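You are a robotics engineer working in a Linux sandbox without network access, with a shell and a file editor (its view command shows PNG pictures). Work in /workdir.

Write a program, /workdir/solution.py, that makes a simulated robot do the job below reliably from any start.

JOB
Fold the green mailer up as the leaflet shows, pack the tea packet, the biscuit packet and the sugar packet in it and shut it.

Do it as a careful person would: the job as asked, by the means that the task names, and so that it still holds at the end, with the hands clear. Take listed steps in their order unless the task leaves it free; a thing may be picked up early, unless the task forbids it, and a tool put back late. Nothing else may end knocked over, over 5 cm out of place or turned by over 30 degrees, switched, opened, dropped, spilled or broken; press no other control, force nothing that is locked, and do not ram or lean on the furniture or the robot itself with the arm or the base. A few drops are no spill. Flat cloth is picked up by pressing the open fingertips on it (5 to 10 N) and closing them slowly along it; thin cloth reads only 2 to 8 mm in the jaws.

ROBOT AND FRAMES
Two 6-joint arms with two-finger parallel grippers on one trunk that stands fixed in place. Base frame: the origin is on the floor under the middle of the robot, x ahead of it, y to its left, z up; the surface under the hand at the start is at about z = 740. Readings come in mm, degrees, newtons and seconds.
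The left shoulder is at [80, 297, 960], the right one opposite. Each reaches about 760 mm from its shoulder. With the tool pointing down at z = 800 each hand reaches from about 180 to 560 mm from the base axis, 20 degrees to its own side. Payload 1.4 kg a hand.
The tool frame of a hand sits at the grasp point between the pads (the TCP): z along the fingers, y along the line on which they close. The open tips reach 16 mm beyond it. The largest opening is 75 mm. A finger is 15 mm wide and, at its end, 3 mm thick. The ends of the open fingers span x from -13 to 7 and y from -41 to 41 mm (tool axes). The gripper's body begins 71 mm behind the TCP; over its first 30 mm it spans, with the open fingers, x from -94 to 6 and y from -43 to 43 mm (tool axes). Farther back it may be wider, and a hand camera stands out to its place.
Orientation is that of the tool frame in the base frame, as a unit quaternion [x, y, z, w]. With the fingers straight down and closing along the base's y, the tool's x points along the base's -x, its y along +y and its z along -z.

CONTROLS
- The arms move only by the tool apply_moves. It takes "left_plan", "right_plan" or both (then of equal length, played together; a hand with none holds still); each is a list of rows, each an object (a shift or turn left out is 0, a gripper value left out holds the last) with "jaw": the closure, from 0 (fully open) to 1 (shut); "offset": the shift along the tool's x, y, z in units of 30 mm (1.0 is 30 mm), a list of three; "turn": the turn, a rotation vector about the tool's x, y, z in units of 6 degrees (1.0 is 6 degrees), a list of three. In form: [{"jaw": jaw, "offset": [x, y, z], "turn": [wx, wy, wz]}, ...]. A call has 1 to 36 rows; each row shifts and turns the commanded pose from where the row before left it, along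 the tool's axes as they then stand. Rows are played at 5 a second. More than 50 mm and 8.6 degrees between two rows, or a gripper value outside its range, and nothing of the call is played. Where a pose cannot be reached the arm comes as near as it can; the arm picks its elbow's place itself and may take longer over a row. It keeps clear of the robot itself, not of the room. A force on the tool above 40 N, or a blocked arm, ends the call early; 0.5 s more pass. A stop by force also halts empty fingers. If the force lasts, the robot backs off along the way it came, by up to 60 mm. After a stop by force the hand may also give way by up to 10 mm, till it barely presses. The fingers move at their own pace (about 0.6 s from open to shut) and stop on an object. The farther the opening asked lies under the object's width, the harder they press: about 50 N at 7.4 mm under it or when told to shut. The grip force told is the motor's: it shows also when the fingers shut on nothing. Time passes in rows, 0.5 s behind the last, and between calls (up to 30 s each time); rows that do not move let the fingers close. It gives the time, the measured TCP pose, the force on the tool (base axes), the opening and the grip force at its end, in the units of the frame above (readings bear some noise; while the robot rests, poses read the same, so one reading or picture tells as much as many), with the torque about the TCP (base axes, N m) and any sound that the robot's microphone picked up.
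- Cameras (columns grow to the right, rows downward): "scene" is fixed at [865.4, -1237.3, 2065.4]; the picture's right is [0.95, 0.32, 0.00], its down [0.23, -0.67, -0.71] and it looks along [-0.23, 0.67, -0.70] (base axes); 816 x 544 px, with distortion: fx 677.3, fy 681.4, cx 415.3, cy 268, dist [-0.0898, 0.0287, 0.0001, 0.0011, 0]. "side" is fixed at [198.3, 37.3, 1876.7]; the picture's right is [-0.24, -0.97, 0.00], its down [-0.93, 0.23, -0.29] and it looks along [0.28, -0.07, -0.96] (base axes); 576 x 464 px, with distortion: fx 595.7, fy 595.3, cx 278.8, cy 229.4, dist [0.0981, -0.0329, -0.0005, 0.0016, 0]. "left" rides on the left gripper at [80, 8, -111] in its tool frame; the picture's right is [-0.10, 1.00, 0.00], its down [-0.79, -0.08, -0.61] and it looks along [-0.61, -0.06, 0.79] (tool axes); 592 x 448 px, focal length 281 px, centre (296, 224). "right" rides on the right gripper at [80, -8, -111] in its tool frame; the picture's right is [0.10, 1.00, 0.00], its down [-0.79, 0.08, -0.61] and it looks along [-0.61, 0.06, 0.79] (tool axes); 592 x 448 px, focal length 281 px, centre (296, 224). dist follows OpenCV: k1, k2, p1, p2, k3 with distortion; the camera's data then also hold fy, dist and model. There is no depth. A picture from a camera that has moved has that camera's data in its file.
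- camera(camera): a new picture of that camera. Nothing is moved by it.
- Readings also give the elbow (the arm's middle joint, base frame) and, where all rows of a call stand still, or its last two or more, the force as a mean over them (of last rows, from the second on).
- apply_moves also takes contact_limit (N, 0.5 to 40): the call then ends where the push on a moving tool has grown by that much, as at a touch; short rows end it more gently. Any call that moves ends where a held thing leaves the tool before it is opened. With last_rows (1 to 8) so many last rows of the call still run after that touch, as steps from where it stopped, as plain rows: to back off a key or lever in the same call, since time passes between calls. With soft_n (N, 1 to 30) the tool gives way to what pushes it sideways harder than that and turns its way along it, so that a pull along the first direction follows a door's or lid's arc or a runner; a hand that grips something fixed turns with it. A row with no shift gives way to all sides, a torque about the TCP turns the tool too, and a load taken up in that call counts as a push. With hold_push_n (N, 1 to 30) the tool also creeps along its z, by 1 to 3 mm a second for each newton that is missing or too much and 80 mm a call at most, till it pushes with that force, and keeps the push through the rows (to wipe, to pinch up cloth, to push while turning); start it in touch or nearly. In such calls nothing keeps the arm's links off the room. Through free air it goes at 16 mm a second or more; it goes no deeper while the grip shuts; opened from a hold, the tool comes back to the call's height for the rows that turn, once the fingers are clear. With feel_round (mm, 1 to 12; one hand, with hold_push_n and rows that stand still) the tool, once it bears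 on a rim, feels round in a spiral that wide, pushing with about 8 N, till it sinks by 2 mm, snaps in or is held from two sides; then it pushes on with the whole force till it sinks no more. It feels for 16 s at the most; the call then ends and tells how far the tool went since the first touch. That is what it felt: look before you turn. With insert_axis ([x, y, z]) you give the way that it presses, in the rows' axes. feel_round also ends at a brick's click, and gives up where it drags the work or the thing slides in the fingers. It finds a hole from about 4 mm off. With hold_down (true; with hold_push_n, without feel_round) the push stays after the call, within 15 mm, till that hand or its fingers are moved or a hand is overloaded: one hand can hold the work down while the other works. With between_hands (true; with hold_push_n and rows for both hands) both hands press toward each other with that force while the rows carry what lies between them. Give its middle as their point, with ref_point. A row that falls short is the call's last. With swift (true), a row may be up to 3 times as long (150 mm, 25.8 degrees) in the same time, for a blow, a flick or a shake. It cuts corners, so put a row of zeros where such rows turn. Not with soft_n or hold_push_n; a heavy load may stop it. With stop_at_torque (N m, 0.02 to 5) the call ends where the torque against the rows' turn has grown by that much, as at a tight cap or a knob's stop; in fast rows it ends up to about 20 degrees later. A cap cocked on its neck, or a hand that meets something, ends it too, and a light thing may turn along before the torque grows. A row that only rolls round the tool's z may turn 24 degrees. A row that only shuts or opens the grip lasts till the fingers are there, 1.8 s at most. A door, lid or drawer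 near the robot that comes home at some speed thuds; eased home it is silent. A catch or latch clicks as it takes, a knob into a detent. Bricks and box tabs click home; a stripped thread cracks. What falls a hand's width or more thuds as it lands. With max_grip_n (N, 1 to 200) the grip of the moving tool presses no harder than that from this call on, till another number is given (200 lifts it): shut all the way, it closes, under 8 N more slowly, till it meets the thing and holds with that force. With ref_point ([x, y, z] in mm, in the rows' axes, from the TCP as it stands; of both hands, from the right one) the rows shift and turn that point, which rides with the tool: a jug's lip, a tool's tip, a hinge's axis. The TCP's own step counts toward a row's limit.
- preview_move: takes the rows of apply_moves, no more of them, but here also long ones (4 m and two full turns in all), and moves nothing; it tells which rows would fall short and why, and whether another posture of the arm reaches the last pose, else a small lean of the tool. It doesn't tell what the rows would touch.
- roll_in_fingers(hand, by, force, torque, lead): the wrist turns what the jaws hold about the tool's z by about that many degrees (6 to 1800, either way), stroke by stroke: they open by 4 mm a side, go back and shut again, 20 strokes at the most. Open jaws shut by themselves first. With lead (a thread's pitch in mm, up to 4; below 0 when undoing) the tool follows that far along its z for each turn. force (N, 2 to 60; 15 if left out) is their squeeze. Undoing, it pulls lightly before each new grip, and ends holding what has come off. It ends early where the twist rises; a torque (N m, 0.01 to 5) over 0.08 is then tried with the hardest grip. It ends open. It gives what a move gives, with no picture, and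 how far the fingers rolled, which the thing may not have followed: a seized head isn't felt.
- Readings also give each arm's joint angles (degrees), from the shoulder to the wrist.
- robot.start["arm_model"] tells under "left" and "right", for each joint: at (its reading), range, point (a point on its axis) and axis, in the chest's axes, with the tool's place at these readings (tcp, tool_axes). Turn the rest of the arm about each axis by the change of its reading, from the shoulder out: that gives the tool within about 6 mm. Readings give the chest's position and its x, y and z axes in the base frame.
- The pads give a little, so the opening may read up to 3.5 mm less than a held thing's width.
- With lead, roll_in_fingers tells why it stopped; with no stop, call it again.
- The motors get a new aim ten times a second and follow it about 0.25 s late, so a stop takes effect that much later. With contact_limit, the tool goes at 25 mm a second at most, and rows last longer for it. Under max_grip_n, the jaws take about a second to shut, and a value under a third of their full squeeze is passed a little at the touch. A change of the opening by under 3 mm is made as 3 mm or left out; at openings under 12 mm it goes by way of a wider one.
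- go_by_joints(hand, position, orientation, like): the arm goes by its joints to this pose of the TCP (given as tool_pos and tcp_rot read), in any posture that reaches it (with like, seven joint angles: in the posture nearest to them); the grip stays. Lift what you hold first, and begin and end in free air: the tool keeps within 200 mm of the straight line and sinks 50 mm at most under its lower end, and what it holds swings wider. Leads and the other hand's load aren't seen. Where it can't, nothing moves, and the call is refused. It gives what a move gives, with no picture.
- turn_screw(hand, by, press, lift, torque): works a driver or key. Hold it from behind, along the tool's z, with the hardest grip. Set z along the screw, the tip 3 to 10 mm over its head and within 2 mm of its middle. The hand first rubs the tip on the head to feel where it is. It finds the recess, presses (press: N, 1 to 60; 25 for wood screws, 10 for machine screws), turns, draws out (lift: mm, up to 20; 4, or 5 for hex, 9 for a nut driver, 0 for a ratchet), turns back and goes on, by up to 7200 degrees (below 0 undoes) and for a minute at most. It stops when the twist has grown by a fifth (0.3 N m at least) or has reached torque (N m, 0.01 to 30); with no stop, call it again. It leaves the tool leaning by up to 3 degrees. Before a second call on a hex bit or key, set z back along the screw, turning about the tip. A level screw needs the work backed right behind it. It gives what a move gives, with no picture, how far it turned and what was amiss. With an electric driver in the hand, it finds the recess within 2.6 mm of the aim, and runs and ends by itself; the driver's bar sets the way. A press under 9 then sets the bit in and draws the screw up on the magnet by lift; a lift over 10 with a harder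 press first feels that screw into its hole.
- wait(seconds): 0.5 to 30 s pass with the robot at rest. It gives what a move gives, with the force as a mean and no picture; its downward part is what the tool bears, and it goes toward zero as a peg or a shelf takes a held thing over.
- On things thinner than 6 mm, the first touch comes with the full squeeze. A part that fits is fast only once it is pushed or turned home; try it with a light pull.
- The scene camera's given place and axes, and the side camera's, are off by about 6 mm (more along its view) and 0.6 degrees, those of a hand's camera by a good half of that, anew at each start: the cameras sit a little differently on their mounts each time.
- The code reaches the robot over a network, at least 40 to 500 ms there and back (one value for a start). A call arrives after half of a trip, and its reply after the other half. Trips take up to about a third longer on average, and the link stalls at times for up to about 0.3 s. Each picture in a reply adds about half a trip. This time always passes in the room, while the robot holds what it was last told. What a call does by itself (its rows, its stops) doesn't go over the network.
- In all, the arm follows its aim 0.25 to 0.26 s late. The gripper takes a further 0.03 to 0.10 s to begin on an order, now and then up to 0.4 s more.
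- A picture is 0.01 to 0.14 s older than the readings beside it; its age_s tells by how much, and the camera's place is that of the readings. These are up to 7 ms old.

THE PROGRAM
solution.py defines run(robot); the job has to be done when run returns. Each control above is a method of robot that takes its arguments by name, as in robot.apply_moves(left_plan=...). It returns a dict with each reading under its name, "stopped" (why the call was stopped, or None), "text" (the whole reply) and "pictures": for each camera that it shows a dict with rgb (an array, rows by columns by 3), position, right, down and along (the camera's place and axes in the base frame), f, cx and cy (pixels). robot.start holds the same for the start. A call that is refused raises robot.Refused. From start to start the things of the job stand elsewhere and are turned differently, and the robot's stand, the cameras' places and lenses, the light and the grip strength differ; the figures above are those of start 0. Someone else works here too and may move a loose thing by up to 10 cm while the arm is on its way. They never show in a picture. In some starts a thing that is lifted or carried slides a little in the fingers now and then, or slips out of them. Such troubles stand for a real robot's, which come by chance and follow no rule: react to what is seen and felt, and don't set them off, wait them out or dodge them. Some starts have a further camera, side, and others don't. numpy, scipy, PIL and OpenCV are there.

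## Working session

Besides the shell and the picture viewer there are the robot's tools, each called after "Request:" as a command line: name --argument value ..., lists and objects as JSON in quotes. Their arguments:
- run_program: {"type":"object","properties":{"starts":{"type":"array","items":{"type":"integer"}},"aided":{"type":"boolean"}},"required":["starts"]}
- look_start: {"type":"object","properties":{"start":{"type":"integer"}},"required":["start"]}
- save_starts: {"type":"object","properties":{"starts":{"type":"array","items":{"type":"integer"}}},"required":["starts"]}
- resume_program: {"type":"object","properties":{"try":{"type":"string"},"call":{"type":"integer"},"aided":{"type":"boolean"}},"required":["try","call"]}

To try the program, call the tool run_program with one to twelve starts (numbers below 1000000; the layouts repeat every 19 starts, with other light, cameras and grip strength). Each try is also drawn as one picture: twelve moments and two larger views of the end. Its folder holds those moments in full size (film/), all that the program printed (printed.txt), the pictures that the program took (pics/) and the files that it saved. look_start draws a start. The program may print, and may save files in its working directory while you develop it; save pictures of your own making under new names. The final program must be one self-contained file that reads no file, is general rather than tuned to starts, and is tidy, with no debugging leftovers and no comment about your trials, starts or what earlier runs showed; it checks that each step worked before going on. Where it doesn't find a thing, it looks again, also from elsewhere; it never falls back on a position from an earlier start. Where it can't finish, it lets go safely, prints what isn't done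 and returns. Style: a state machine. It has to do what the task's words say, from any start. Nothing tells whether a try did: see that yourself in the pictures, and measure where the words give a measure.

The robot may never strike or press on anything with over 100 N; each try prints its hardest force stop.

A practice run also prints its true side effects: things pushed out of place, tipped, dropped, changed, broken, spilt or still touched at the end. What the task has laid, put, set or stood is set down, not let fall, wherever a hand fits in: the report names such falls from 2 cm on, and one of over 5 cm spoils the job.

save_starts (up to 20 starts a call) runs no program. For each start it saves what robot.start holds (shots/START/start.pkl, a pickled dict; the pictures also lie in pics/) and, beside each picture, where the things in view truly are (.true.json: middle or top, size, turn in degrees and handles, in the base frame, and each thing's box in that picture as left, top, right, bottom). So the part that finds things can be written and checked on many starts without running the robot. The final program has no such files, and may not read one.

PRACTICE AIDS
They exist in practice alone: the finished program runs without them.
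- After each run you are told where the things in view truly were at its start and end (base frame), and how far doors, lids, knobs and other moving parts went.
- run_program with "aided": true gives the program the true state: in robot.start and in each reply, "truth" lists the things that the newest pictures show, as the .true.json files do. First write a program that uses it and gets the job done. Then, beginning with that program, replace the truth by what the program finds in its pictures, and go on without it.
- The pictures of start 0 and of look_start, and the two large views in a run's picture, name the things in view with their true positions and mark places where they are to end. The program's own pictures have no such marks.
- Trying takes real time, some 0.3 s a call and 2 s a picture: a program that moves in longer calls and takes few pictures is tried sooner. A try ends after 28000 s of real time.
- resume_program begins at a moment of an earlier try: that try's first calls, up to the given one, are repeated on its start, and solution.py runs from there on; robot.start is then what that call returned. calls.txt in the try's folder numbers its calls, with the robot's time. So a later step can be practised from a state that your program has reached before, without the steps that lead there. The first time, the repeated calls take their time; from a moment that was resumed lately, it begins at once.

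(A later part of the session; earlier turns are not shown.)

```bash
cd /workdir; cut -c1-200 runs/070_start8/log.txt | grep -n -E "STATE|LOOK|CAL|packets|!" | head -60; echo; awk '/STATE back_wall/{f=1} f' runs/070_start8/log.txt | cut -c1-200 | head -60
```

```text
1:STATE survey call 0 t 0 clock 15:31:06
5:  CAL 9 conf 0.93 box (398.0, 77.0, 741.0, -67.0, 0) err [-6.  -4.7] 0.8 | 
7:   packets tea[431.  495.3] err[-9.  -3.7] 0 biscuit[326.7 402.9] err[-8.3 -5.1] 0 sugar[ 499.5 -233. ] err[-3.5 -3. ] 1
8:STATE clear_table call 9 t 8 clock 15:31:25
10:   packets biscuit[325.8 403.8] err[-9.2 -4.2] 0
18:   packets biscuit[508.4 452.9] err[-7.6 -3.1] 0
19:STATE clear_table call 21 t 28 clock 15:31:55
21:   packets sugar[ 499.3 -230.2] err[-3.7 -0.2] 1
27:STATE clear_table call 36 t 46 clock 15:32:20
28:   37 views_from:975<seek_packets:1050  l at[184 25 250] e[0 0 0] F[1 -2 -1] w0 r at[273 -181 253] e[-1 -3 3] F[1 2 2] w0 | 
29:   packets sugar[ 536.6 -295.7] err[ 0.6 -5.7] 1
31:   packets sugar[ 533.3 -291.4] err[-2.7 -1.4] 0
39:   packets sugar[ 512.1 -415. ] err[-1.9 -6. ] 0
40:STATE clear_table call 52 t 68 clock 15:32:54
41:STATE place_blank call 52 t 68 clock 15:32:54
43:  LOOK 0.2s 55 conf 0.90 box (398.0, 77.0, 741.0, -67.0, 0) err [-6.3 -4.6] 0.9 | 
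47:STATE place_blank call 61 t 82 clock 15:33:23
49:  LOOK 0.3s 64 conf 0.92 box (417.0, 56.0, 742.0, -52.0, 0) err [-8.  -4.3] 0.3 | 
50:STATE calibrate call 64 t 86 clock 15:33:32
58:  CAL 85 conf 0.88 box (417.0, 56.0, 742.0, -52.0, 0) err [-7.8 -5.1] -0.3 | 
60:STATE back_wall call 85 t 111 clock 15:34:13
71:STATE back_wall call 95 t 133 clock 15:34:53
73:  LOOK 0.5s 98 conf 0.92 box (414.0, 59.0, 742.0, -53.0, 0) err [-8.4 -6.1] 0.4 | RFear=9
84:STATE back_wall call 108 t 158 clock 15:35:40
86:  LOOK 0.4s 111 conf 0.93 box (412.0, 62.0, 742.0, -53.0, 0) err [-8.3 -6.6] 0.2 | RFear=38
104:STATE back_wall call 128 t 212 clock 15:37:19
106:  LOOK 0.5s 131 conf 0.92 box (410.0, 60.0, 742.0, -53.0, 0) err [-8.1 -7.6] -0.2 | RFear=28
124:STATE back_wall call 148 t 264 clock 15:38:41
126:  LOOK 0.5s 151 conf 0.93 box (409.0, 60.0, 742.0, -54.0, 0) err [-7.9 -7.3] 0.5 | RFear=29
144:STATE back_wall call 168 t 315 clock 15:40:13
146:  LOOK 0.5s 171 conf 0.93 box (408.0, 60.0, 742.0, -54.0, 0) err [-7.8 -7.3] 0.3 | RFear=29

STATE back_wall call 85 t 111 clock 15:34:13
   86 pry_ear:1232<ear_as_handle:1676  l at[58 -93 59] e[3 -1 -1] F[3 0 1] w0 r at[134 -94 62] e[0 -2 -2] F[-1 -5 0] w40 | 
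   87 press:1191<pry_ear:1233  l at[56 -92 44] e[1 0 -2] F[0 0 1] w0 | 
   88 press:1192<pry_ear:1233  l at[55 -92 7] e[0 0 3] F[0 1 6] w0 | 
   89 press:1193<pry_ear:1233  l at[50 -94 7] e[-5 -2 1] F[0 -2 20] w0 | 
   90 pry_ear:1234<ear_as_handle:1676  r at[135 -90 5] e[1 2 3] F[1 1 7] w40 | 
   91 pry_ear:1235<ear_as_handle:1676  r at[134 -91 6] e[0 1 1] F[0 0 7] w40 | 
   92 pry_ear:1237<ear_as_handle:1676  r at[128 -90 6] e[4 2 1] F[3 4 2] w40 | 
   93 pry_ear:1238<ear_as_handle:1676  r at[119 -89 8] e[-5 3 2] F[13 1 0] w41 l at[52 -92 7] e[-3 0 1] F[5 -1 18] w0 | 
   94 pry_ear:1240<ear_as_handle:1676  r at[111 -92 26] e[25 0 -30] F[10 5 0] w41 | RFear=20 box(414,59,742,-53,0)
   95 pry_ear:1242<ear_as_handle:1676  r at[130 -95 75] e[5 -3 -2] F[-2 -4 0] w40 l at[54 -94 6] e[-1 -2 0] F[-1 -2 22] w0 | RFear=9
STATE back_wall call 95 t 133 clock 15:34:53
   96 views_from:975<look:988  l at[167 13 200] e[3 -1 0] F[-1 0 -2] w0 r at[136 -218 199] e[0 0 -1] F[2 2 1] w0 | 
  LOOK 0.5s 98 conf 0.92 box (414.0, 59.0, 742.0, -53.0, 0) err [-8.4 -6.1] 0.4 | RFear=9
   99 pry_ear:1232<ear_as_handle:1676  l at[54 -92 59] e[-1 0 -1] F[3 0 0] w0 r at[134 -93 61] e[0 -1 -2] F[1 -3 1] w40 | 
   100 press:1191<pry_ear:1233  l at[58 -92 44] e[3 0 -3] F[1 0 0] w0 | 
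   101 press:1192<pry_ear:1233  l at[54 -92 7] e[-1 0 3] F[0 0 4] w0 | 
   102 press:1193<pry_ear:1233  l at[51 -94 6] e[-4 -2 0] F[-1 -1 23] w0 | 
   103 pry_ear:1234<ear_as_handle:1676  r at[135 -92 5] e[0 0 3] F[-1 -2 6] w40 | 
   104 pry_ear:1235<ear_as_handle:1676  r at[133 -91 5] e[-1 1 0] F[0 1 6] w40 | 
   105 pry_ear:1237<ear_as_handle:1676  r at[128 -90 7] e[3 2 1] F[3 2 2] w40 | 
   106 pry_ear:1238<ear_as_handle:1676  r at[118 -90 7] e[-7 2 2] F[14 2 2] w41 l at[51 -91 8] e[-4 1 1] F[6 0 18] w0 | 
   107 pry_ear:1240<ear_as_handle:1676  r at[72 -104 29] e[-13 -12 -26] F[2 3 0] w40 | RFear=76 box(412,62,742,-53,0)
   108 pry_ear:1242<ear_as_handle:1676  r at[125 -92 79] e[2 0 2] F[0 -1 -2] w40 l at[53 -94 6] e[-2 -2 0] F[-1 -1 22] w0 | RFear=38
STATE back_wall call 108 t 158 clock 15:35:40
   109 views_from:975<look:988  l at[163 14 201] e[2 -2 1] F[0 0 -2] w0 r at[141 -216 199] e[0 -1 -1] F[1 1 1] w0 | 
  LOOK 0.4s 111 conf 0.93 box (412.0, 62.0, 742.0, -53.0, 0) err [-8.3 -6.6] 0.2 | RFear=38
   112 press:1191<break_back_crease:1280  l at[33 101 43] e[3 -3 -4] F[3 -2 0] w0 | 
   113 press:1192<break_back_crease:1280  l at[31 101 6] e[1 -3 0] F[1 0 2] w0 | 
   114 press:1193<break_back_crease:1280  l at[30 104 3] e[0 0 -4] F[-1 2 14] w0 | 
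   115 fork_under_ear:1254<break_back_crease:1281  r at[136 -123 89] e[1 3 3] F[0 0 2] w60 | 
   116 fork_under_ear:1255<break_back_crease:1281  r at[135 -126 34] e[0 -1 -3] F[-1 -1 0] w60 | 
   117 fork_under_ear:1256<break_back_crease:1281  r at[135 -124 31] e[0 -1 6] F[1 -8 9] w60 | 
   118 fork_under_ear:1258<break_back_crease:1281  r at[131 -126 34] e[-4 -3 1] F[1 0 -3] w60 | 
   119 fork_under_ear:1259<break_back_crease:1281  r at[123 -103 32] e[0 -1 -1] F[0 -2 2] w60 | 
   120 fork_under_ear:1260<break_back_crease:1281  r at[89 -107 33] e[-6 -2 -1] F[2 0 -3] w60 | 
   121 break_back_crease:1282<back_wall:1691  r at[97 141 164] e[2 0 -8] F[-1 -6 1] w60 | 
   122 wait 8 w0,60 | 
   123 break_back_crease:1285<back_wall:1691  r at[95 -36 144] e[0 0 -1] F[1 3 -1] w60 | 
   124 break_back_crease:1286<back_wall:1691  r at[69 -34 122] e[-1 -7 -7] F[-1 -3 0] w60 | 
   125 break_back_crease:1287<back_wall:1691  r at[70 -25 130] e[0 2 0] F[0 0 -2] w25 | 
   126 break_back_crease:1288<back_wall:1691  l at[232 127 101] e[2 -3 1] F[0 3 -1] w0 | 
   127 break_back_crease:1290<back_wall:1691  r at[72 -96 22] e[2 4 1] F[0 0 2] w25 | RFear=22
   128 break_back_crease:1291<back_wall:1691  r at[74 -147 65] e[-1 -2 0] F[1 -1 -1] w25 | RFear=28 box(410,60,742,-53,0)
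STATE back_wall call 128 t 212 clock 15:37:19
   129 views_from:975<look:988  l at[159 13 200] e[1 -2 0] F[0 0 -2] w0 r at[143 -217 202] e[-2 -2 2] F[0 0 -1] w0 | 
  LOOK 0.5s 131 conf 0.92 box (410.0, 60.0, 742.0, -53.0, 0) err [-8.1 -7.6] -0.2 | RFear=28
   132 press:1191<break_back_crease:1280  l at[32 103 44] e[2 -1 -3] F[1 -2 0] w0 | 
   133 press:1192<break_back_crease:1280  l at[31 101 5] e[1 -3 0] F[1 -3 3] w0 | 
   134 press:1193<break_back_crease:1280  l at[29 103 3] e[-1 -1 -4] F[0 2 14] w0 | 
   135 fork_under_ear:1254<break_back_crease:1281  r at[137 -122 89] e[2 5 3] F[0 0 2] w60 | 
   136 fork_under_ear:1255<break_back_crease:1281  r at[135 -125 35] e[0 -1 -1] F[0 -1 2] w60 | 
   137 fork_under_ear:1256<break_back_crease:1281  r at[135 -124 31] e[0 -1 5] F[2 -7 10] w60 | 
   138 fork_under_ear:1258<break_back_crease:1281  r at[131 -124 34] e[-4 -2 1] F[1 0 -2] w60 | 
   139 fork_under_ear:1259<break_back_crease:1281  r at[123 -103 32] e[0 0 -1] F[0 -2 3] w60 | 
   140 fork_under_ear:1260<break_back_crease:1281  r at[89 -107 33] e[-6 -2 0] F[2 0 -2] w60 | RFear=36
   141 break_back_crease:1282<back_wall:1691  r at[98 141 164] e[3 0 -8] F[-1 -5 1] w60 | 
   142 wait 8 w0,60 | 
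   143 break_back_crease:1285<back_wall:1691  r at[95 -35 144] e[0 2 0] F[0 3 -2] w60 | RFear=38
   144 break_back_crease:1286<back_wall:1691  r at[70 -31 125] e[0 -3 -4] F[0 -2 0] w60 | 
```

```bash
cd /workdir; awk '/STATE back_wall/{f=1} f' runs/070_start4/log.txt | cut -c1-200 | head -110
```

```text
STATE back_wall call 85 t 126 clock 15:34:36
   86 pry_ear:1232<ear_as_handle:1676  l at[58 -94 58] e[3 -2 -2] F[3 0 0] w0 r at[135 -94 63] e[0 -2 0] F[0 -1 0] w40 | 
   87 press:1191<pry_ear:1233  l at[54 -92 46] e[-1 0 0] F[-1 0 2] w0 | 
   88 press:1192<pry_ear:1233  l at[55 -93 7] e[0 -1 3] F[0 0 5] w0 | 
   89 press:1193<pry_ear:1233  l at[53 -92 7] e[-2 0 1] F[1 -1 24] w0 | 
   90 pry_ear:1234<ear_as_handle:1676  r at[135 -91 5] e[0 1 3] F[2 1 7] w40 | 
   91 pry_ear:1235<ear_as_handle:1676  r at[135 -91 5] e[0 1 0] F[-2 -5 4] w40 | 
   92 pry_ear:1237<ear_as_handle:1676  r at[129 -90 5] e[5 2 0] F[3 2 1] w40 | 
   93 pry_ear:1238<ear_as_handle:1676  r at[122 -91 6] e[-3 1 1] F[13 -4 6] w41 l at[55 -92 7] e[0 0 1] F[7 -2 18] w0 | 
   94 pry_ear:1240<ear_as_handle:1676  r at[115 -94 15] e[27 -2 -40] F[11 6 -1] w41 | RFear=9 box(421,58,742,-46,0)
   95 pry_ear:1242<ear_as_handle:1676  r at[136 -88 82] e[9 4 5] F[-1 1 0] w40 l at[57 -91 7] e[2 1 1] F[0 -2 24] w0 | RFear=7
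STATE back_wall call 95 t 149 clock 15:35:14
   96 views_from:975<look:988  l at[171 25 199] e[2 -2 -1] F[0 -1 -1] w0 r at[99 -242 201] e[1 1 1] F[1 1 1] w0 | 
  LOOK 0.4s 98 conf 0.91 box (421.0, 58.0, 742.0, -46.0, 0) err [-2.8 -5.2] 0.7 | RFear=7
   99 pry_ear:1232<ear_as_handle:1676  l at[54 -92 58] e[-1 0 -2] F[4 -1 0] w0 r at[133 -91 67] e[-2 1 4] F[-1 -2 0] w40 | 
   100 press:1191<pry_ear:1233  l at[56 -91 45] e[1 1 -1] F[0 0 2] w0 | 
   101 press:1192<pry_ear:1233  l at[54 -93 7] e[-1 -1 3] F[1 0 4] w0 | 
   102 press:1193<pry_ear:1233  l at[53 -91 7] e[-2 1 1] F[-1 0 24] w0 | 
   103 pry_ear:1234<ear_as_handle:1676  r at[135 -91 5] e[1 1 3] F[0 2 6] w40 | 
   104 pry_ear:1235<ear_as_handle:1676  r at[135 -91 6] e[1 1 1] F[-3 -5 6] w40 | 
   105 pry_ear:1237<ear_as_handle:1676  r at[125 -90 6] e[1 2 0] F[3 3 2] w40 | 
   106 pry_ear:1238<ear_as_handle:1676  r at[121 -92 6] e[-3 0 0] F[13 -4 6] w41 l at[53 -90 7] e[-2 2 1] F[3 -1 18] w0 | 
   107 pry_ear:1240<ear_as_handle:1676  r at[111 -92 25] e[23 0 -31] F[11 5 1] w41 | RFear=28 box(418,62,742,-46,0)
   108 pry_ear:1242<ear_as_handle:1676  r at[133 -90 77] e[6 2 -1] F[-1 -3 0] w40 l at[56 -90 7] e[1 2 0] F[0 -2 23] w0 | RFear=19
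STATE back_wall call 108 t 177 clock 15:36:05
   109 views_from:975<look:988  l at[168 28 201] e[1 1 1] F[1 -2 -2] w0 r at[105 -238 201] e[2 3 1] F[1 2 1] w0 | 
  LOOK 0.4s 111 conf 0.92 box (418.0, 62.0, 742.0, -46.0, 0) err [-2.4 -5.9] 0.7 | RFear=19
   112 press:1191<break_back_crease:1280  l at[32 99 42] e[2 -5 -5] F[2 -3 1] w0 | 
   113 press:1192<break_back_crease:1280  l at[31 103 7] e[1 -1 2] F[0 -1 3] w0 | 
   114 press:1193<break_back_crease:1280  l at[31 103 7] e[1 -1 0] F[-1 0 16] w0 | 
   115 fork_under_ear:1254<break_back_crease:1281  r at[133 -129 81] e[-2 -2 -5] F[-2 -2 1] w60 | 
   116 fork_under_ear:1255<break_back_crease:1281  r at[132 -126 32] e[-3 -1 -5] F[-2 -1 2] w60 | 
   117 fork_under_ear:1256<break_back_crease:1281  r at[133 -125 29] e[-2 -2 4] F[0 -7 9] w60 | 
   118 fork_under_ear:1258<break_back_crease:1281  r at[128 -125 31] e[-7 -3 0] F[0 2 -3] w60 | 
   119 fork_under_ear:1259<break_back_crease:1281  r at[123 -105 29] e[0 -2 -2] F[-1 -2 3] w60 | 
   120 fork_under_ear:1260<break_back_crease:1281  r at[91 -106 30] e[-5 -1 -2] F[2 0 -3] w60 | 
   121 break_back_crease:1282<back_wall:1691  r at[98 138 164] e[3 -2 -7] F[-2 -7 0] w60 | back=111 fron=4 RFear=26 box(476,118,797,-45,112)
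   122 wait 8 w0,60 | 
   123 break_back_crease:1285<back_wall:1691  r at[93 -37 143] e[-2 -1 -1] F[0 3 -1] w60 | back=61 fron=1 RFear=21 box(440,83,794,-46,61)
   124 break_back_crease:1286<back_wall:1691  r at[66 -30 127] e[-4 -3 -2] F[-1 -3 0] w60 | back=58 box(438,81,792,-46,58)
   125 break_back_crease:1287<back_wall:1691  r at[70 -29 126] e[0 -2 -3] F[-2 -4 1] w26 | back=55 box(436,80,791,-46,56)
   126 break_back_crease:1288<back_wall:1691  l at[227 129 102] e[-3 -1 2] F[0 2 0] w0 | 
   127 break_back_crease:1290<back_wall:1691  r at[68 -100 20] e[-2 -1 -1] F[1 1 2] w26 | RFear=19 box(417,61,749,-46,7)
   128 break_back_crease:1291<back_wall:1691  r at[75 -145 66] e[0 0 1] F[0 -1 -1] w26 | box(416,60,741,-46,0)
STATE back_wall call 128 t 233 clock 15:37:46
   129 views_from:975<look:988  l at[163 24 203] e[1 -2 3] F[-1 0 0] w0 r at[105 -244 202] e[-3 -3 2] F[-1 1 -1] w0 | back=52
  LOOK 0.5s 131 conf 0.97 box (416.0, 60.0, 741.0, -46.0, 0) err [-3.2 -6.1] 0.3 | back=52 RFear=19
   132 bend_back_wall:1304<back_wall:1687  r at[22 -68 73] e[2 2 3] F[0 -1 0] w0 l at[198 146 80] e[3 -4 0] F[0 -3 1] w0 | 
   133 press:1191<bend_back_wall:1305  r at[-1 -33 28] e[-1 -2 -2] F[1 -3 2] w0 | 
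   134 press:1192<bend_back_wall:1305  r at[0 -32 5] e[0 -1 2] F[0 -1 2] w0 | 
    ! 135 stopped in row 5 (right hand): the arm was blocked (hand on something outside); the commanded pose is now the measured one
   137 press:1193<bend_back_wall:1305  r at[-1 -32 6] e[0 0 0] F[1 0 -1] w0 | 
back_wall: stopped in row 5 (right hand): the arm was blocked (hand on something outside); the commanded pose is now the measured one
   140 back_off:1828  l at[198 146 80] e[0 0 0] F[0 -1 0] w25 r at[-1 -26 16] e[0 6 11] F[1 0 0] w25 | 
   141 back_off:1829  l at[236 173 116] e[-1 -3 2] F[0 -3 0] w25 r at[4 -82 39] e[0 0 1] F[-1 3 -3] w25 | 
STATE back_wall call 141 t 253 clock 15:38:12
   142 views_from:975<look:988  l at[163 28 201] e[1 -1 1] F[-1 2 2] w0 r at[110 -243 203] e[1 -6 3] F[0 1 -1] w0 | 
  LOOK 0.5s 144 conf 0.91 box (415.0, 59.0, 741.0, -46.0, 0) err [-3.  -6.3] 0.2 | back=52(-9) lid=0(+15) tuck=-0(-7) RFear=19
   145 bend_back_wall:1304<back_wall:1687  r at[22 -65 75] e[2 5 5] F[0 -3 1] w0 l at[196 147 81] e[1 -3 1] F[0 -3 2] w0 | 
   146 press:1191<bend_back_wall:1305  r at[0 -34 25] e[0 -3 -6] F[0 -2 2] w0 | 
   147 press:1192<bend_back_wall:1305  r at[2 -31 5] e[2 0 1] F[0 -1 3] w0 | 
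    ! 148 stopped in row 5 (right hand): the arm was blocked (hand on something outside); the commanded pose is now the measured one
   150 press:1193<bend_back_wall:1305  r at[1 -30 6] e[0 0 0] F[-1 1 -1] w0 | 
back_wall: stopped in row 5 (right hand): the arm was blocked (hand on something outside); the commanded pose is now the measured one
   153 back_off:1828  l at[195 146 81] e[0 -1 0] F[1 -1 0] w25 r at[1 -24 17] e[0 6 11] F[-1 -1 0] w25 | 
   154 back_off:1829  l at[235 175 118] e[0 -2 2] F[0 -4 0] w25 r at[4 -80 39] e[-1 0 0] F[-1 2 -3] w25 | 
STATE back_wall call 154 t 273 clock 15:38:42
   155 views_from:975<look:988  l at[163 30 202] e[0 0 2] F[-1 3 3] w0 r at[109 -239 200] e[0 -4 0] F[0 0 -1] w0 | 
  LOOK 0.5s 157 conf 0.97 box (415.0, 59.0, 741.0, -46.0, 0) err [-3.1 -5.8] 0.3 | back=52(-4) lid=0(+6) RFear=19
   158 bend_back_wall:1304<back_wall:1687  r at[20 -65 77] e[0 5 7] F[0 -2 2] w0 l at[196 147 81] e[1 -3 1] F[-1 -4 1] w0 | 
   159 press:1191<bend_back_wall:1305  r at[-2 -32 28] e[-2 -1 -2] F[0 -3 2] w0 | 
   160 press:1192<bend_back_wall:1305  r at[-1 -29 6] e[-1 2 3] F[0 -1 2] w0 | 
    ! 161 stopped in row 5 (right hand): the arm was blocked (hand on something outside); the commanded pose is now the measured one
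   163 press:1193<bend_back_wall:1305  r at[-1 -30 6] e[0 0 0] F[-1 0 -1] w0 | 
back_wall: stopped in row 5 (right hand): the arm was blocked (hand on something outside); the commanded pose is now the measured one
   166 back_off:1828  l at[196 148 81] e[0 0 0] F[0 -1 0] w25 r at[-1 -24 16] e[0 6 11] F[-1 -3 2] w25 | 
   167 back_off:1829  l at[236 176 117] e[1 -2 2] F[0 -1 0] w25 r at[3 -79 37] e[0 1 -2] F[0 1 -2] w25 | box(413,58,741,-46,0)
STATE back_wall call 167 t 294 clock 15:39:12
   168 views_from:975<look:988  l at[162 29 202] e[0 -1 2] F[-2 1 2] w0 r at[109 -238 198] e[0 -3 -2] F[-1 1 -2] w0 | 
  LOOK 0.4s 170 conf 0.97 box (413.0, 58.0, 741.0, -46.0, 0) err [-2.7 -6.1] 0.3 | back=51(-3) lid=0(+6) RFear=19
GIVEUP back_wall GiveUp('could not stand the back wall up')
END 170 t 297 15:39:17 {'find the flat mailer': 1, 'put the sugar packet aside': 1, 'put the biscuit packet aside': 2, 'move the blank into place': 1, 'lift a corner of the blank': 2, 'break the back 
```

```bash
cd /workdir; wc -l dev/steps.py dev/bot.py; sed -n 1,175p dev/steps.py | cut -c1-220
```

```text
  314 dev/steps.py
  150 dev/bot.py
  464 total
from bot import *
from model import frames
L,R='left','right'; H=(L,R)
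OTHER={L:R,R:L}; NONE=np.zeros(3)
ROOM=Frame([0,0,740],rz(-90))
def up(p,dz): return np.array(p,float)+[0,0,dz]
def on(panel,xyz,**angles):
    Rm,t=frames(angles)[panel]; return Rm@np.array(xyz,float)+t,Rm
def go(b,h,way,**kw): return b.move(**{h:way},**kw)
def tip(b,h,pad=0,box=None): a=b.arm[h]; return (box or b.box).of(h,a.here(a.goal.force),pad)
def raised(a,dz): return a._replace(p=a.p+[0,0,dz],force=NONE)
def rise(b,hs,z=130,w=None):
    ways={}
    for h in ([hs] if isinstance(hs,str) else hs):
        g=b.arm[h].goal; dz=max(0,z-b.box.of(h,g)[2]); ways[h]=[raised(g,0),raised(g,dz)._replace(w=g.w if w is None else w)]
    b.move(**ways,step=40)
def press(b,h,xyz,o,force,w=0,pad=0,above=40):
    box=b.box; A=lambda p,f=0:box.aim(h,p,o,w,(0,0,-f),pad); xyz=up(xyz,clearance(o,w,pad))
    go(b,h,A(up(xyz,above)),step=40,turn=8)
    go(b,h,[A(up(xyz,6)),A(up(xyz,-2))],step=12)
    go(b,h,A(xyz,force),tag='press')
def pry(b,h,edge,radius,angle=70,push=14,o=(10,0,-90),w=40):
    box=b.box; A=lambda p,f=NONE:box.aim(h,p,o,w,f,-1); x,y=edge; z=clearance(o,w,-1)
    go(b,h,A((x+10,y,30)),step=40,turn=8)
    go(b,h,[A((x+10,y,z+6)),A((x+10,y,z-3))],step=12)
    go(b,h,A((x+10,y,z),(0,0,-3))); z=tip(b,h,-1,box)[2]
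    g=OTHER[h]; hold=b.arm[g].goal
    go(b,h,[A((x,y,z),(-2,0,-3))],step=5)
    b.move(**{h:A((x,y,z),(-push,0,-3)),g:hold._replace(force=hold.force+A(NONE,(push*.4,0,0)).force)}); x=tip(b,h,-1,box)[0]
    go(b,h,[A((x-radius*(1-cs(a)),y,z+radius*sn(a)),(-push*cs(a)-sn(a),0,cs(a)-push*sn(a))) for a in np.arange(3,angle+1,5)],step=5,tag='pry')
    b.move(**{h:[raised(b.arm[h].goal,0),A((x+5,y,radius+20))],g:hold},tag='off')
def grasps(h,c,yaw,w):
    out=[]
    for flip in (0,180):
        for t in range(-45,46,5):
            Rm=rz(yaw+flip)@ry(t)@np.diag([1.,-1,-1]); z=740+2+clearance(ry(t)@np.diag([1.,-1,-1]))
            a=Aim(np.array([*c[:2],z])-Rm@TIP,Rm,w,NONE); m=min(ik(h,a.p+[0,0,dz],a.R)[1] for dz in (0,90))
            out.append((min(m,15)-abs(t)*.2,a))
    return max(out,key=lambda x:x[0])
def lean(h,a,margin=14):
    t=a.p+a.R@TIP; axis=np.cross(unit([t[0]-60,t[1]-300*SIDE[h],0]),[0,0,1])
    for d in range(0,46,3):
        Rm=rotv(axis*np.radians(d))@a.R
        if ik(h,t-Rm@TIP,Rm)[1]>margin: break
    return a._replace(p=t-Rm@TIP,R=Rm)
def shut(b,h,w,force=200):
    go(b,h,b.arm[h].goal._replace(w=w),opts={'max_grip_n':force})
    for _ in range(4):
        w0=b.arm[h].w; b.wait(.5)
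        if abs(b.arm[h].w-w0)<.5: break
    return b.arm[h].w
def park(b,name,spot):
    c,yaw,size=b.mem[name]; h=L if c[1]>0 else R; m,a=grasps(h,c,yaw,min(75,size[1]+24)); print('grasp',m)
    go(b,h,raised(a,90),step=40,turn=8); go(b,h,[raised(a,20),a],tag='down',hold=1)
    print(shut(b,h,size[1]-10,25)); a=b.arm[h].goal
    t=max((Aim(np.array([*spot,a.p[2]])+rz(d)@np.r_[(a.p-c)[:2],0],rz(d)@a.R,a.w,NONE) for d in (-yaw,180-yaw)),key=lambda t:ik(h,t.p,t.R)[1])
    go(b,h,[raised(a,25),raised(t,25),raised(t,10),t],step=35,turn=8,tag='set'); shut(b,h,75); go(b,h,raised(t._replace(w=75),120),step=40); print(b.mem[name])
def heading(box): return np.degrees(np.arctan2(box.B[1,0],box.B[0,0]))
def drag(b,centre,yaw,force=9):
    c0,B0=b.box.c,b.box.B; turn=np.clip((yaw-heading(b.box)+180)%360-180,-60,60)
    m0=c0+B0@[0,40,0]; m1=np.array([*centre,740.])+rz(yaw)@[0,40,0]
    def A(h,u,z,f=0):
        fr=Frame(m0+(m1-m0)*u,rz(-90)); d=turn*(u-.5); m=-SIDE[h]
        return fr.aim(h,(105*cs(d),105*m*sn(d),z+2),(30,-50,-45),0,(0,0,-f))
    b.move(**{h:A(h,0,60) for h in H},step=40,turn=8)
    b.move(**{h:[A(h,0,10),A(h,0,1)] for h in H},step=12)
    def way(h):
        out=[A(h,0,3,force)]
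        for u in np.linspace(0,1,9)[1:]:
            a=A(h,u,3,force); v=a.p-A(h,u-.05,3).p; out.append(a._replace(force=a.force+.6*force*v/max(np.linalg.norm(v),.5)))
        return out
    b.move(**{h:way(h) for h in H},step=12,tag='drag',hold=1); rise(b,H,60); b.angles()
def against(b,h,panel,xy,ang,o,force,w=0,pad=0,gap=0,side=0,box=None):
    p,Rm=on(panel,(*xy,3*side),**ang); n=Rm[:,2]*(1-2*side)
    return (box or b.box).aim(h,p-n*(clearance(o,w,pad,n)+gap),o,w,n*force,pad)
def mixo(a,c,u): u=np.clip(u,0,1); return tuple(np.array(a,float)*(1-u)+np.array(c,float)*u)
def world(b,h,tilt,az,roll):
    m=-SIDE[h]; return rz(-m*(heading(b.box)+90))@tool(tilt,az,roll)
def flipped(box,al):
    Rm=rx(-al); piv=np.array([0,59,1.5]); return Frame(box.c+box.B@(piv-Rm@piv),box.B@Rm)
def ear_up(b):
    hold=world(b,L,20,-20,-20)
    b.move(left=b.box.aim(L,(55,-92,60),hold),right=b.box.aim(R,(154,-92,60),(10,0,-90),40),step=40,turn=8)
    press(b,L,(55,-92,3),hold,22)
    pry(b,R,(144,-92),54)
    rise(b,L,40); b.save('e')
FORK=(62,-70,-90)
def enter(b,x):
    o=FORK; w=60; box=b.box; z=clearance(o,w,-1); A=lambda p,f=NONE:box.aim(R,p,o,w,f,-1)
    go(b,R,[A((140,-140,60)),A((140,-138,z+8))],step=35,turn=8)
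    go(b,R,A((140,-136,z-3),(0,0,-2)),step=6); z=tip(b,R,-1,box)[2]+2
    go(b,R,A((140,-136,z)))
    go(b,R,A((128,-116,z)),step=6,tag='under')
    go(b,R,A((x,-118,z+1),(-3,0,0)),step=8,tag='in')
def flip(b):
    press(b,L,(30,104,3),(50,45,-60),15); enter(b,100); box=b.box; w=60
    def S(al,f,y=-100,w=w,x=100,o=FORK):
        fr=flipped(box,al); n=box.B.T@fr.B[:,2]; p=box.B.T@(fr.c+fr.B@[x,y,0]-box.c)
        return box.aim(R,p-n*clearance(o,w,-1,n),o,w,n*f,-1)
    go(b,R,[S(5,1,-116),S(15,2,-108),S(25,2.5)]+[S(a,2.7) for a in (40,55,70,85,100,110,117)],step=14,tag='flip')
    b.wait(8); b.angles()
    go(b,R,[S(a,f) for a,f in ((105,1),(90,0),(75,0),(60,0),(48,0))],step=15,tag='ease')
    def T(al,w,y=-100):
        o=mixo(FORK,(45,-75,-90),al/55); fr=flipped(box,al); p=box.B.T@(fr.c+fr.B@[70,y,1.5]-box.c); p[2]=max(p[2],clearance(o,w)+8)
        return box.aim(R,p,o,w)
    go(b,R,[S(48,0,x=70),T(56,60,-95)],step=12,tag='fork'); go(b,R,T(56,25,-95),hold=2)
    g=b.arm[L].goal; go(b,L,[raised(g,0),box.aim(L,(120,130,50),(50,40,-60)),box.aim(L,(230,130,100),(45,20,-70))],tag='away')
    go(b,R,[T(a,25) for a in (45,30,15,5)],step=12,tag='topple')
    go(b,R,T(5,25,-145),tag='out'); b.save('t')
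def back(b):
    box=b.box; o=(55,-85,-90); push=world(b,L,58,1,-138); A=lambda p:box.aim(R,p,o)
    b.move(right=[box.aim(R,(75,-135,65),(48,-75,-90),25),A((20,-60,50))],left=box.aim(L,(195,150,80),world(b,L,55,-8,-125)),step=40,turn=8)
    press(b,R,(0,-31,3),o,13,above=25); box=b.box
    def S(t,f,x=55):
        a=against(b,L,'lid',(x,143),{'back':t,'lid':min(0,(142-t)*1.8)},world(b,L,np.interp(t,(90,150),(58,48)),1,-138),0,box=box)
        return a._replace(force=against(b,L,'back',(x,120),{'back':t},push,f,box=box).force)
    go(b,L,[box.aim(L,(130,142,66),push),S(42,0,75),S(45,0)],step=15,tag='behind')
    for ts in ((55,70,85),(100,115),(130,140),(150,158),(164,170)): go(b,L,[S(t,np.interp(t,(45,130,142,170),(0,5.5,6,10))) for t in ts],step=10,tag='sweep'); b.pic('scene',f'b{ts[-1]}')
    b.wait(15); b.angles()
    go(b,L,[S(t,f) for t,f in ((155,6),(140,3.5),(120,1.5),(100,0),(80,0))],step=15,tag='ease')
    go(b,L,[box.aim(L,(175,115,95),push),box.aim(L,(225,50,110),(35,0,-60))],tag='off')
    g=b.arm[R].goal; go(b,R,[raised(g,0),A((60,-100,60))]); b.save('k')
def front(b):
    press(b,L,(15,0,3),(25,-10,10),19,above=90); enter(b,92); box=b.box; w=60
    S=lambda t,f,x,y=-111,o=FORK,w=w:against(b,R,'front',(x,y),{'front':t},o,f,w,-1,box=box)
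    go(b,R,[S(t,min(5,t/4),90,min(-111,-118+t/4)) for t in (10,20,30,45,60,75,88)],step=10,tag='sweep')
    o=(50,-75,-90); go(b,R,[S(t,0,90) for t in (70,50,30)],step=15,tag='ease')
    P=lambda y,w:b.box.aim(R,on('front',(92,y,1.5),front=40)[0],(50,-86,-90),w)
    go(b,R,P(-105,50),step=12,tag='fork'); print(shut(b,R,0,25)); b.angles(); shut(b,R,44)
    go(b,R,[P(-150,44),S(28,0,60,-150,o,44)],step=15,tag='out'); go(b,R,S(28,0,45,-145,o,0),hold=2)
    rise(b,L,30); press(b,L,(15,24,3),(35,-12,0),14,above=20); b.save('f1')
def sweep(b,h,ways,tag='sweep',step=12,share=.8):
    g=OTHER[h]; hold=b.arm[g].goal; base=hold.force*[0,0,1]
    for way in ways:
        f=way[-1].force*[1,1,0]; p0=b.arm[h].goal; n=max(1,int(sum(np.ceil(np.linalg.norm(y.p-x.p)/step) for x,y in zip([p0]+way,way)))); f0=b.arm[g].goal.force
        b.move(**{h:way,g:[hold._replace(force=f0+(base-share*f-f0)*(k+1)/n) for k in range(n)]},step=step,tag=tag)
def front2(b,o=(55,-75,-90)):
    box=b.box; S=lambda t,f,y=-119:against(b,R,'front',(15,y),{'front':t},o,f,box=box)
    sweep(b,R,[[S(t,np.clip((t-38)/10.5,0,7.5)+max(0,t-146)/5) for t in ts] for ts in ((32,45,60),(75,90),(105,120),(132,146),(152,))])
    b.pic('scene','s140'); b.wait(25); b.angles()
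    sweep(b,R,[[S(t,f) for t,f in ((130,3),(110,1),(90,0),(72,0))]],step=15,tag='back')
    go(b,R,box.aim(R,(60,-110,130),(40,-60,-90)),tag='off'); rise(b,L,120); b.save('f2')
def wall_aim(box,h,x,angle,r=52,w=30,force=NONE,lift=0,tilt=0,lean=None):
    p,Rm=on('front',(x,-59-r,1.5),front=angle)
    return box.aim(h,up(p,lift),rx(90-(angle if lean is None else lean))@tool(tilt,0,0),w,force)
def slide(b,centre,yaw,h=R,x=35):
    box=b.box; t=b.ang.get('front',87); A=lambda fr,**k:wall_aim(fr,h,x,t,lean=90,r=47,**k)
    g=OTHER[h]; go(b,g,ROOM.aim(g,(290,330,190),(15,0,-60)),step=40,turn=8)
    go(b,h,A(box,w=44,lift=70),step=40,turn=8); go(b,h,A(box,w=44),step=15,tag='straddle',hold=1)
    print(shut(b,h,0,20)); d=(yaw-heading(box)+180)%360-180; c=np.array([*centre,740.])
    go(b,h,[A(Frame(box.c+(c-box.c)*u,rz(d*u)@box.B),w=0) for u in np.linspace(0,1,7)[1:]],step=10,turn=4,tag='slide',hold=2)
    shut(b,h,30); rise(b,h,130); b.angles()
EARS={'fear':((0,(45,-45,-120)),(30,(45,-30,-120)),(60,(45,-15,-120))),'bear':((0,(48,-12,-85)),(30,(50,-12,-90)),(60,(55,-15,-90)),(90,(60,-30,-90)),(120,(65,-30,-90)))}
def tween(table,t): return tuple(np.interp(t,[k for k,_ in table],[v[i] for _,v in table]) for i in range(3))
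def ear(b,h,name,top=135,wait=5):
    box=b.box; s=-1 if name=='fear' else 1; wall={'fear':'front','bear':'back'}[name]; t0=b.ang.get(wall,85); e0=min(0,b.ang.get(name+h[0].upper(),0))
    def S(t,f,gap=0,x=131,lean=None):
        a=against(b,h,name+'R',(x,s*81),{wall:np.interp(t,(10,75),(t0,93)),name+'R':t},tween(EARS[name],t),f,gap=gap,box=box)
        return a._replace(force=a.force-[0,0,f*np.interp(t,(70,130),(0,.9))])
    a=S(e0,0,10); far=S(e0,0,10,165)
    go(b,h,[box.aim(h,(170,s*20 if s>0 else -75,95),EARS[name][0][1]),raised(far,30),far],step=30,turn=8); b.settle(h,3)
    go(b,h,a,tag='behind'); b.settle(h)
    sweep(b,h,[[S(t,.3+t/42) for t in ts] for ts in ((0,15,30,45),(60,75,90),(105,120,top))],step=10)
    b.pic('scene',name+h); b.wait(wait); b.angles()
    sweep(b,h,[[S(t,f) for t,f in ((120,1.5),(105,.5),(85,0),(65,0))]+[S(65,0,20)]],step=15,tag='ease')
    go(b,h,box.aim(h,(165,s*25,95),tween(EARS[name],70)),step=30,tag='up')
def ears(b,h):
    g=OTHER[h]; go(b,h,b.box.aim(h,(170,-80,130),EARS['fear'][0][1]),step=40,turn=8)
    press(b,g,(20,0,3),(20,0,0),20,above=110)
    ear(b,h,'fear'); ear(b,h,'bear'); rise(b,g,130); b.save('ears'+h[0])
def leaning(tilt,back): return rx(back)@tool(tilt,0,-90)
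def wall_pose(c1,beta): return dict(outerR=c1,topR=beta/2,innerR=beta/2)
ROLL=((38,15,55,64,0),(52,20,52,64,1),(66,25,45,64,1.5),(80,33,38,64,2),(90,45,30,64,2.5),(90,65,20,64,3),(90,85,16,64,3.5),(90,105,14,64,4),(90,120,11,54,4),(90,135,7,42,4),(90,150,2,31,4),(90,165,0,20,4),(90,178,0,11,4
def roll_aim(b,h,c1,beta,tilt,w,f,box,gap=0,y=6,r=45,down=.4):
    a=against(b,h,'innerR',(173+r,y),wall_pose(c1,beta),leaning(tilt,np.interp(c1,(20,60),(18,34))),f,w,1,gap,box=box)
```

```bash
cd /workdir; grep -h "blocked" runs/0[2-6]*/log.txt runs/0[2-6]*/printed.txt 2>/dev/null | cut -c1-200 | sort | uniq -c | sort -rn | head -20; ls runs | tail -30; ls runs/070_start4 | head -40; ls *.md dev/*.md 2>/dev/null
```

```text
      1 bot.Halt: stopped in row 13 (right hand): the arm was blocked (forearm on something outside); the commanded pose is now the measured one
      1 bot.Halt: stopped in row 10 (right hand): the arm was blocked; the commanded pose is now the measured one
      1   ! the right forearm leant on something, up to 15 N | stopped in row 13 (right hand): the arm was blocked (forearm on something outside); the commanded p
      1   ! stops so far: 1 | stopped in row 7 (right hand): the arm was blocked; the commanded pose is now the measured one
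      1   ! stopped in row 10 (right hand): the arm was blocked; the commanded pose is now the measured one
      1   ! stopped in row 1 (left hand): the arm was blocked (hand on something outside); the commanded pose is now the measured one
046_start12
047_start12
048_start12
049_start12
050_start12
051_start12
052_start12
053_start12
054_start12
055_start12
056_start12
057_start12
058_start12
059_start12
060_start12
061_start12
062_start12
063_start12
064_start12
065_start12
066_start12
067_start12
068_start12
069_start16
069_start3
069_start5
070_start12
070_start13
070_start4
070_start8
calls.txt
film
film.png
log.txt
look0052.pkl
look0064.pkl
look0098.pkl
look0111.pkl
look0131.pkl
look0144.pkl
look0157.pkl
look0170.pkl
pics
printed.txt
s0000.pkl
s0009.pkl
s0020.pkl
s0031.pkl
s0049.pkl
s0061.pkl
s0064.pkl
s0085.pkl
s0095.pkl
s0108.pkl
s0128.pkl
s0141.pkl
s0154.pkl
s0167.pkl
solution.py
v0002.pkl
v0003.pkl
v0005.pkl
v0006.pkl
v0008.pkl
v0009.pkl
v0011.pkl
v0020.pkl
v0022.pkl
v0033.pkl
v0034.pkl
```

```bash
cd /workdir; sed -n 130,140p runs/070_start4/calls.txt | cut -c1-900; ls runs/070_start4/film; grep -l "blocked" runs/*/log.txt runs/*/printed.txt; cat dev/bot.py | sed -n 1,80p | cut -c1-200
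```

```text
130 235.8 s camera
131 236.1 s camera
132 239.9 s apply_moves
133 241.4 s apply_moves
134 243.2 s apply_moves
135 245.4 s apply_moves
136 246.3 s go_by_joints
137 247.3 s go_by_joints
138 248.2 s go_by_joints
139 249.1 s go_by_joints
140 251.0 s apply_moves
00_0s.png
01_21s.png
02_39s.png
03_63s.png
04_82s.png
05_101s.png
06_126s.png
07_149s.png
08_177s.png
09_227s.png
10_267s.png
11_297s.png
runs/070_start4/log.txt
runs/021_start12/printed.txt
runs/022_start12/printed.txt
runs/045_start12/printed.txt
runs/066_start12/printed.txt
import numpy as np, pickle, re, glob
from collections import namedtuple
from kin import *
np.set_printoptions(precision=1,suppress=True,linewidth=200)
GIVE=np.degrees(1/np.array([80,80,80,20,17,10.]))
FLEX=np.array([0,0,.05,.5,.3,.8])
STICK=np.array([.38,.35,.3,.6,.65,.6]); RUB=np.array([.115,.115,.115,.4,.8,.8])
SLOW=np.array([0,0,0,.6,.1,.3])
TIP=np.array([0.5,0,15.])
DRY=[]; LOG=[]
Aim=namedtuple('Aim','p R w force')
def cs(a): return np.cos(np.radians(a))
def sn(a): return np.sin(np.radians(a))
def rv(Ra,Rb): return Rot.from_matrix(Ra.T@Rb).as_rotvec()
def ang(Ra,Rb): return np.degrees(np.linalg.norm(rv(Ra,Rb)))
def blend(a,b,u):
    R=a.R@rotv(rv(a.R,b.R)*u)
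    return Aim((1-u)*(a.p+a.R@TIP)+u*(b.p+b.R@TIP)-R@TIP,R,a.w+(b.w-a.w)*u,a.force+(b.force-a.force)*u)
def tool(tilt,az,roll): return rz(az)@ry(tilt)@rz(roll)@np.diag([1.,-1,-1])
def weights(hand,q):
    p,R,pts,B=fk(hand,q,True); axes=[np.array([0,0,-SIDE[hand]]),B[:,1],B[:,1],B[:,1],-SIDE[hand]*B[:,0],-SIDE[hand]*R[:,2]]
    piv=[pts[0],pts[0],pts[1],pts[2],pts[3],pts[3]]
    parts=[(1.0,p+R@[-30,0,-110],5),(1.2,(pts[0]+pts[1])/2,1),(.8,(pts[1]+pts[2])/2,2),(.5,pts[2],2),(.4,pts[3],3)]
    return np.array([[m*.0098*(j<=k)*((c-o)[0]*a[1]-(c-o)[1]*a[0]) for j,(o,a) in enumerate(zip(piv,axes))] for m,c,k in parts])
def sag(hand,q): return FLEX*weights(hand,q)[0]
def friction(hand,q,torque,lead):
    g=weights(hand,q).sum(0)
    return lead*(STICK+RUB*np.abs(g-torque))+np.array([0,.2-.03*g[1],-.1,0,0,0])
def clearance(o,w=0,pad=0,toward=(0,0,-1)):
    R=tool(*o) if len(np.shape(o))==1 else o
    ys=(0,2*pad) if pad and w>5 else (-w/2-2,w/2+2)
    return max(R@[x-TIP[0],y,16-TIP[2]]@toward for x in (-4.5,6.5) for y in ys)
class Halt(Exception): pass
class Frame:
    def __init__(s,c,B): s.c,s.B=np.array(c,float),B
    def aim(s,hand,xyz,o,w=0,force=(0,0,0),pad=0):
        m=-SIDE[hand]; M=np.diag([m,1.,1]); R=s.B@M@(tool(*o) if len(np.shape(o))==1 else o)@np.diag([1.,m,1])
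        return Aim(s.c+s.B@M@np.asarray(xyz,float)-R@(TIP+[0,m*pad*w/2,0]),R,w,s.B@M@np.asarray(force,float))
    def of(s,hand,a,pad=0):
        m=-SIDE[hand]; return s.B.T@(a.p+a.R@(TIP+[0,m*pad*a.w/2,0])-s.c)*[m,1,1]
class Arm:
    def __init__(s,hand,r):
        s.hand=hand; s.offset=np.zeros(6); s.lead=np.zeros(6); s.read(r)
        s.sent=Aim(*pose(r,hand),r[hand+'_grip_width'],np.zeros(3)); s.goal=s.here()
    def read(s,r): s.q=q6(r,s.hand); s.w=r[s.hand+'_grip_width']; s.F=np.array(r[s.hand+'_force']); s.raw=pose(r,s.hand)
    def here(s,force=np.zeros(3)):
        q=s.q+s.offset+sag(s.hand,s.q)-FLEX*(jac(s.hand,s.q,TIP)[:3].T@force)
        return Aim(*fk(s.hand,q),s.w,np.array(force,float))
    def plan(s,a):
        q,margin=ik(s.hand,a.p,a.R)
        if margin<0 and not DRY: print('IK!',s.hand,round(margin),q)
        torque=jac(s.hand,q,TIP)[:3].T@a.force
        return q-s.offset-sag(s.hand,q)+FLEX*torque,torque
    def commands(s,start,path):
        out=[]; last,load=s.plan(start)
        if not start.force.any(): last=s.q
        for k,a in enumerate(path):
            q,torque=s.plan(a); change=q-last+.1*GIVE*(torque-load)
            moves=np.abs(change)>.08; s.lead=np.where(moves,np.sign(change),s.lead)
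            extra=friction(s.hand,q,torque,s.lead)
            rows=[np.where(moves,last,q)+GIVE*load]*(k==0)+[q+GIVE*torque+SLOW*(q-last)]+[q+GIVE*torque]*(k==len(path)-1)
            out+=[Aim(*fk(s.hand,np.clip(x+extra,LO+.5,HI-.5)),a.w,a.force) for x in rows]
            last=np.where(moves,q,last); load=np.where(moves,torque,load)
        return out
class Bot:
    def __init__(s,robot,state=None):
        s.robot=robot; s.r=robot.start; s.truth=robot.start.get('truth'); s.n=0; s.mem={}; s.quiet=False; s.ang={}
        s.arm={h:Arm(h,s.r) for h in SIDE}
        s.arm['left'].offset=np.array([.72,-.2,-.2,-.35,1.7,-.25]); s.arm['right'].offset=np.array([.25,.8,-.7,.7,1.55,-.7])
        for a in s.arm.values(): a.goal=a.here()
        if state: s.__dict__.update(pickle.load(open(glob.glob(f'/workdir/runs/{state[0]}*/state_{state[1]}.pkl')[0],'rb')))
        s.take(s.truth)
    def save(s,name):
        pickle.dump(dict(arm=s.arm,n=s.n,mem=s.mem,ang=s.ang,box=s.box,raw=s.raw),open(f'state_{name}.pkl','wb')); pickle.dump(LOG,open('log.pkl','wb')); print('SAVED',name,'call',s.n)
    def take(s,truth):
        s.seen=[]
        for t in truth or []:
            if t['name']=='green mailer': s.box=Frame([*t['centre'][:2],740],rz(t['yaw'])); s.raw=(t['centre'],t['yaw'],t['tilt'])
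            elif 'packet' in t['name'] and 'size' in t and 'centre' in t: s.mem[t['name'].split()[0]]=(np.array(t['centre']),t['yaw'],t['size'])
            elif 'now' in t:
```

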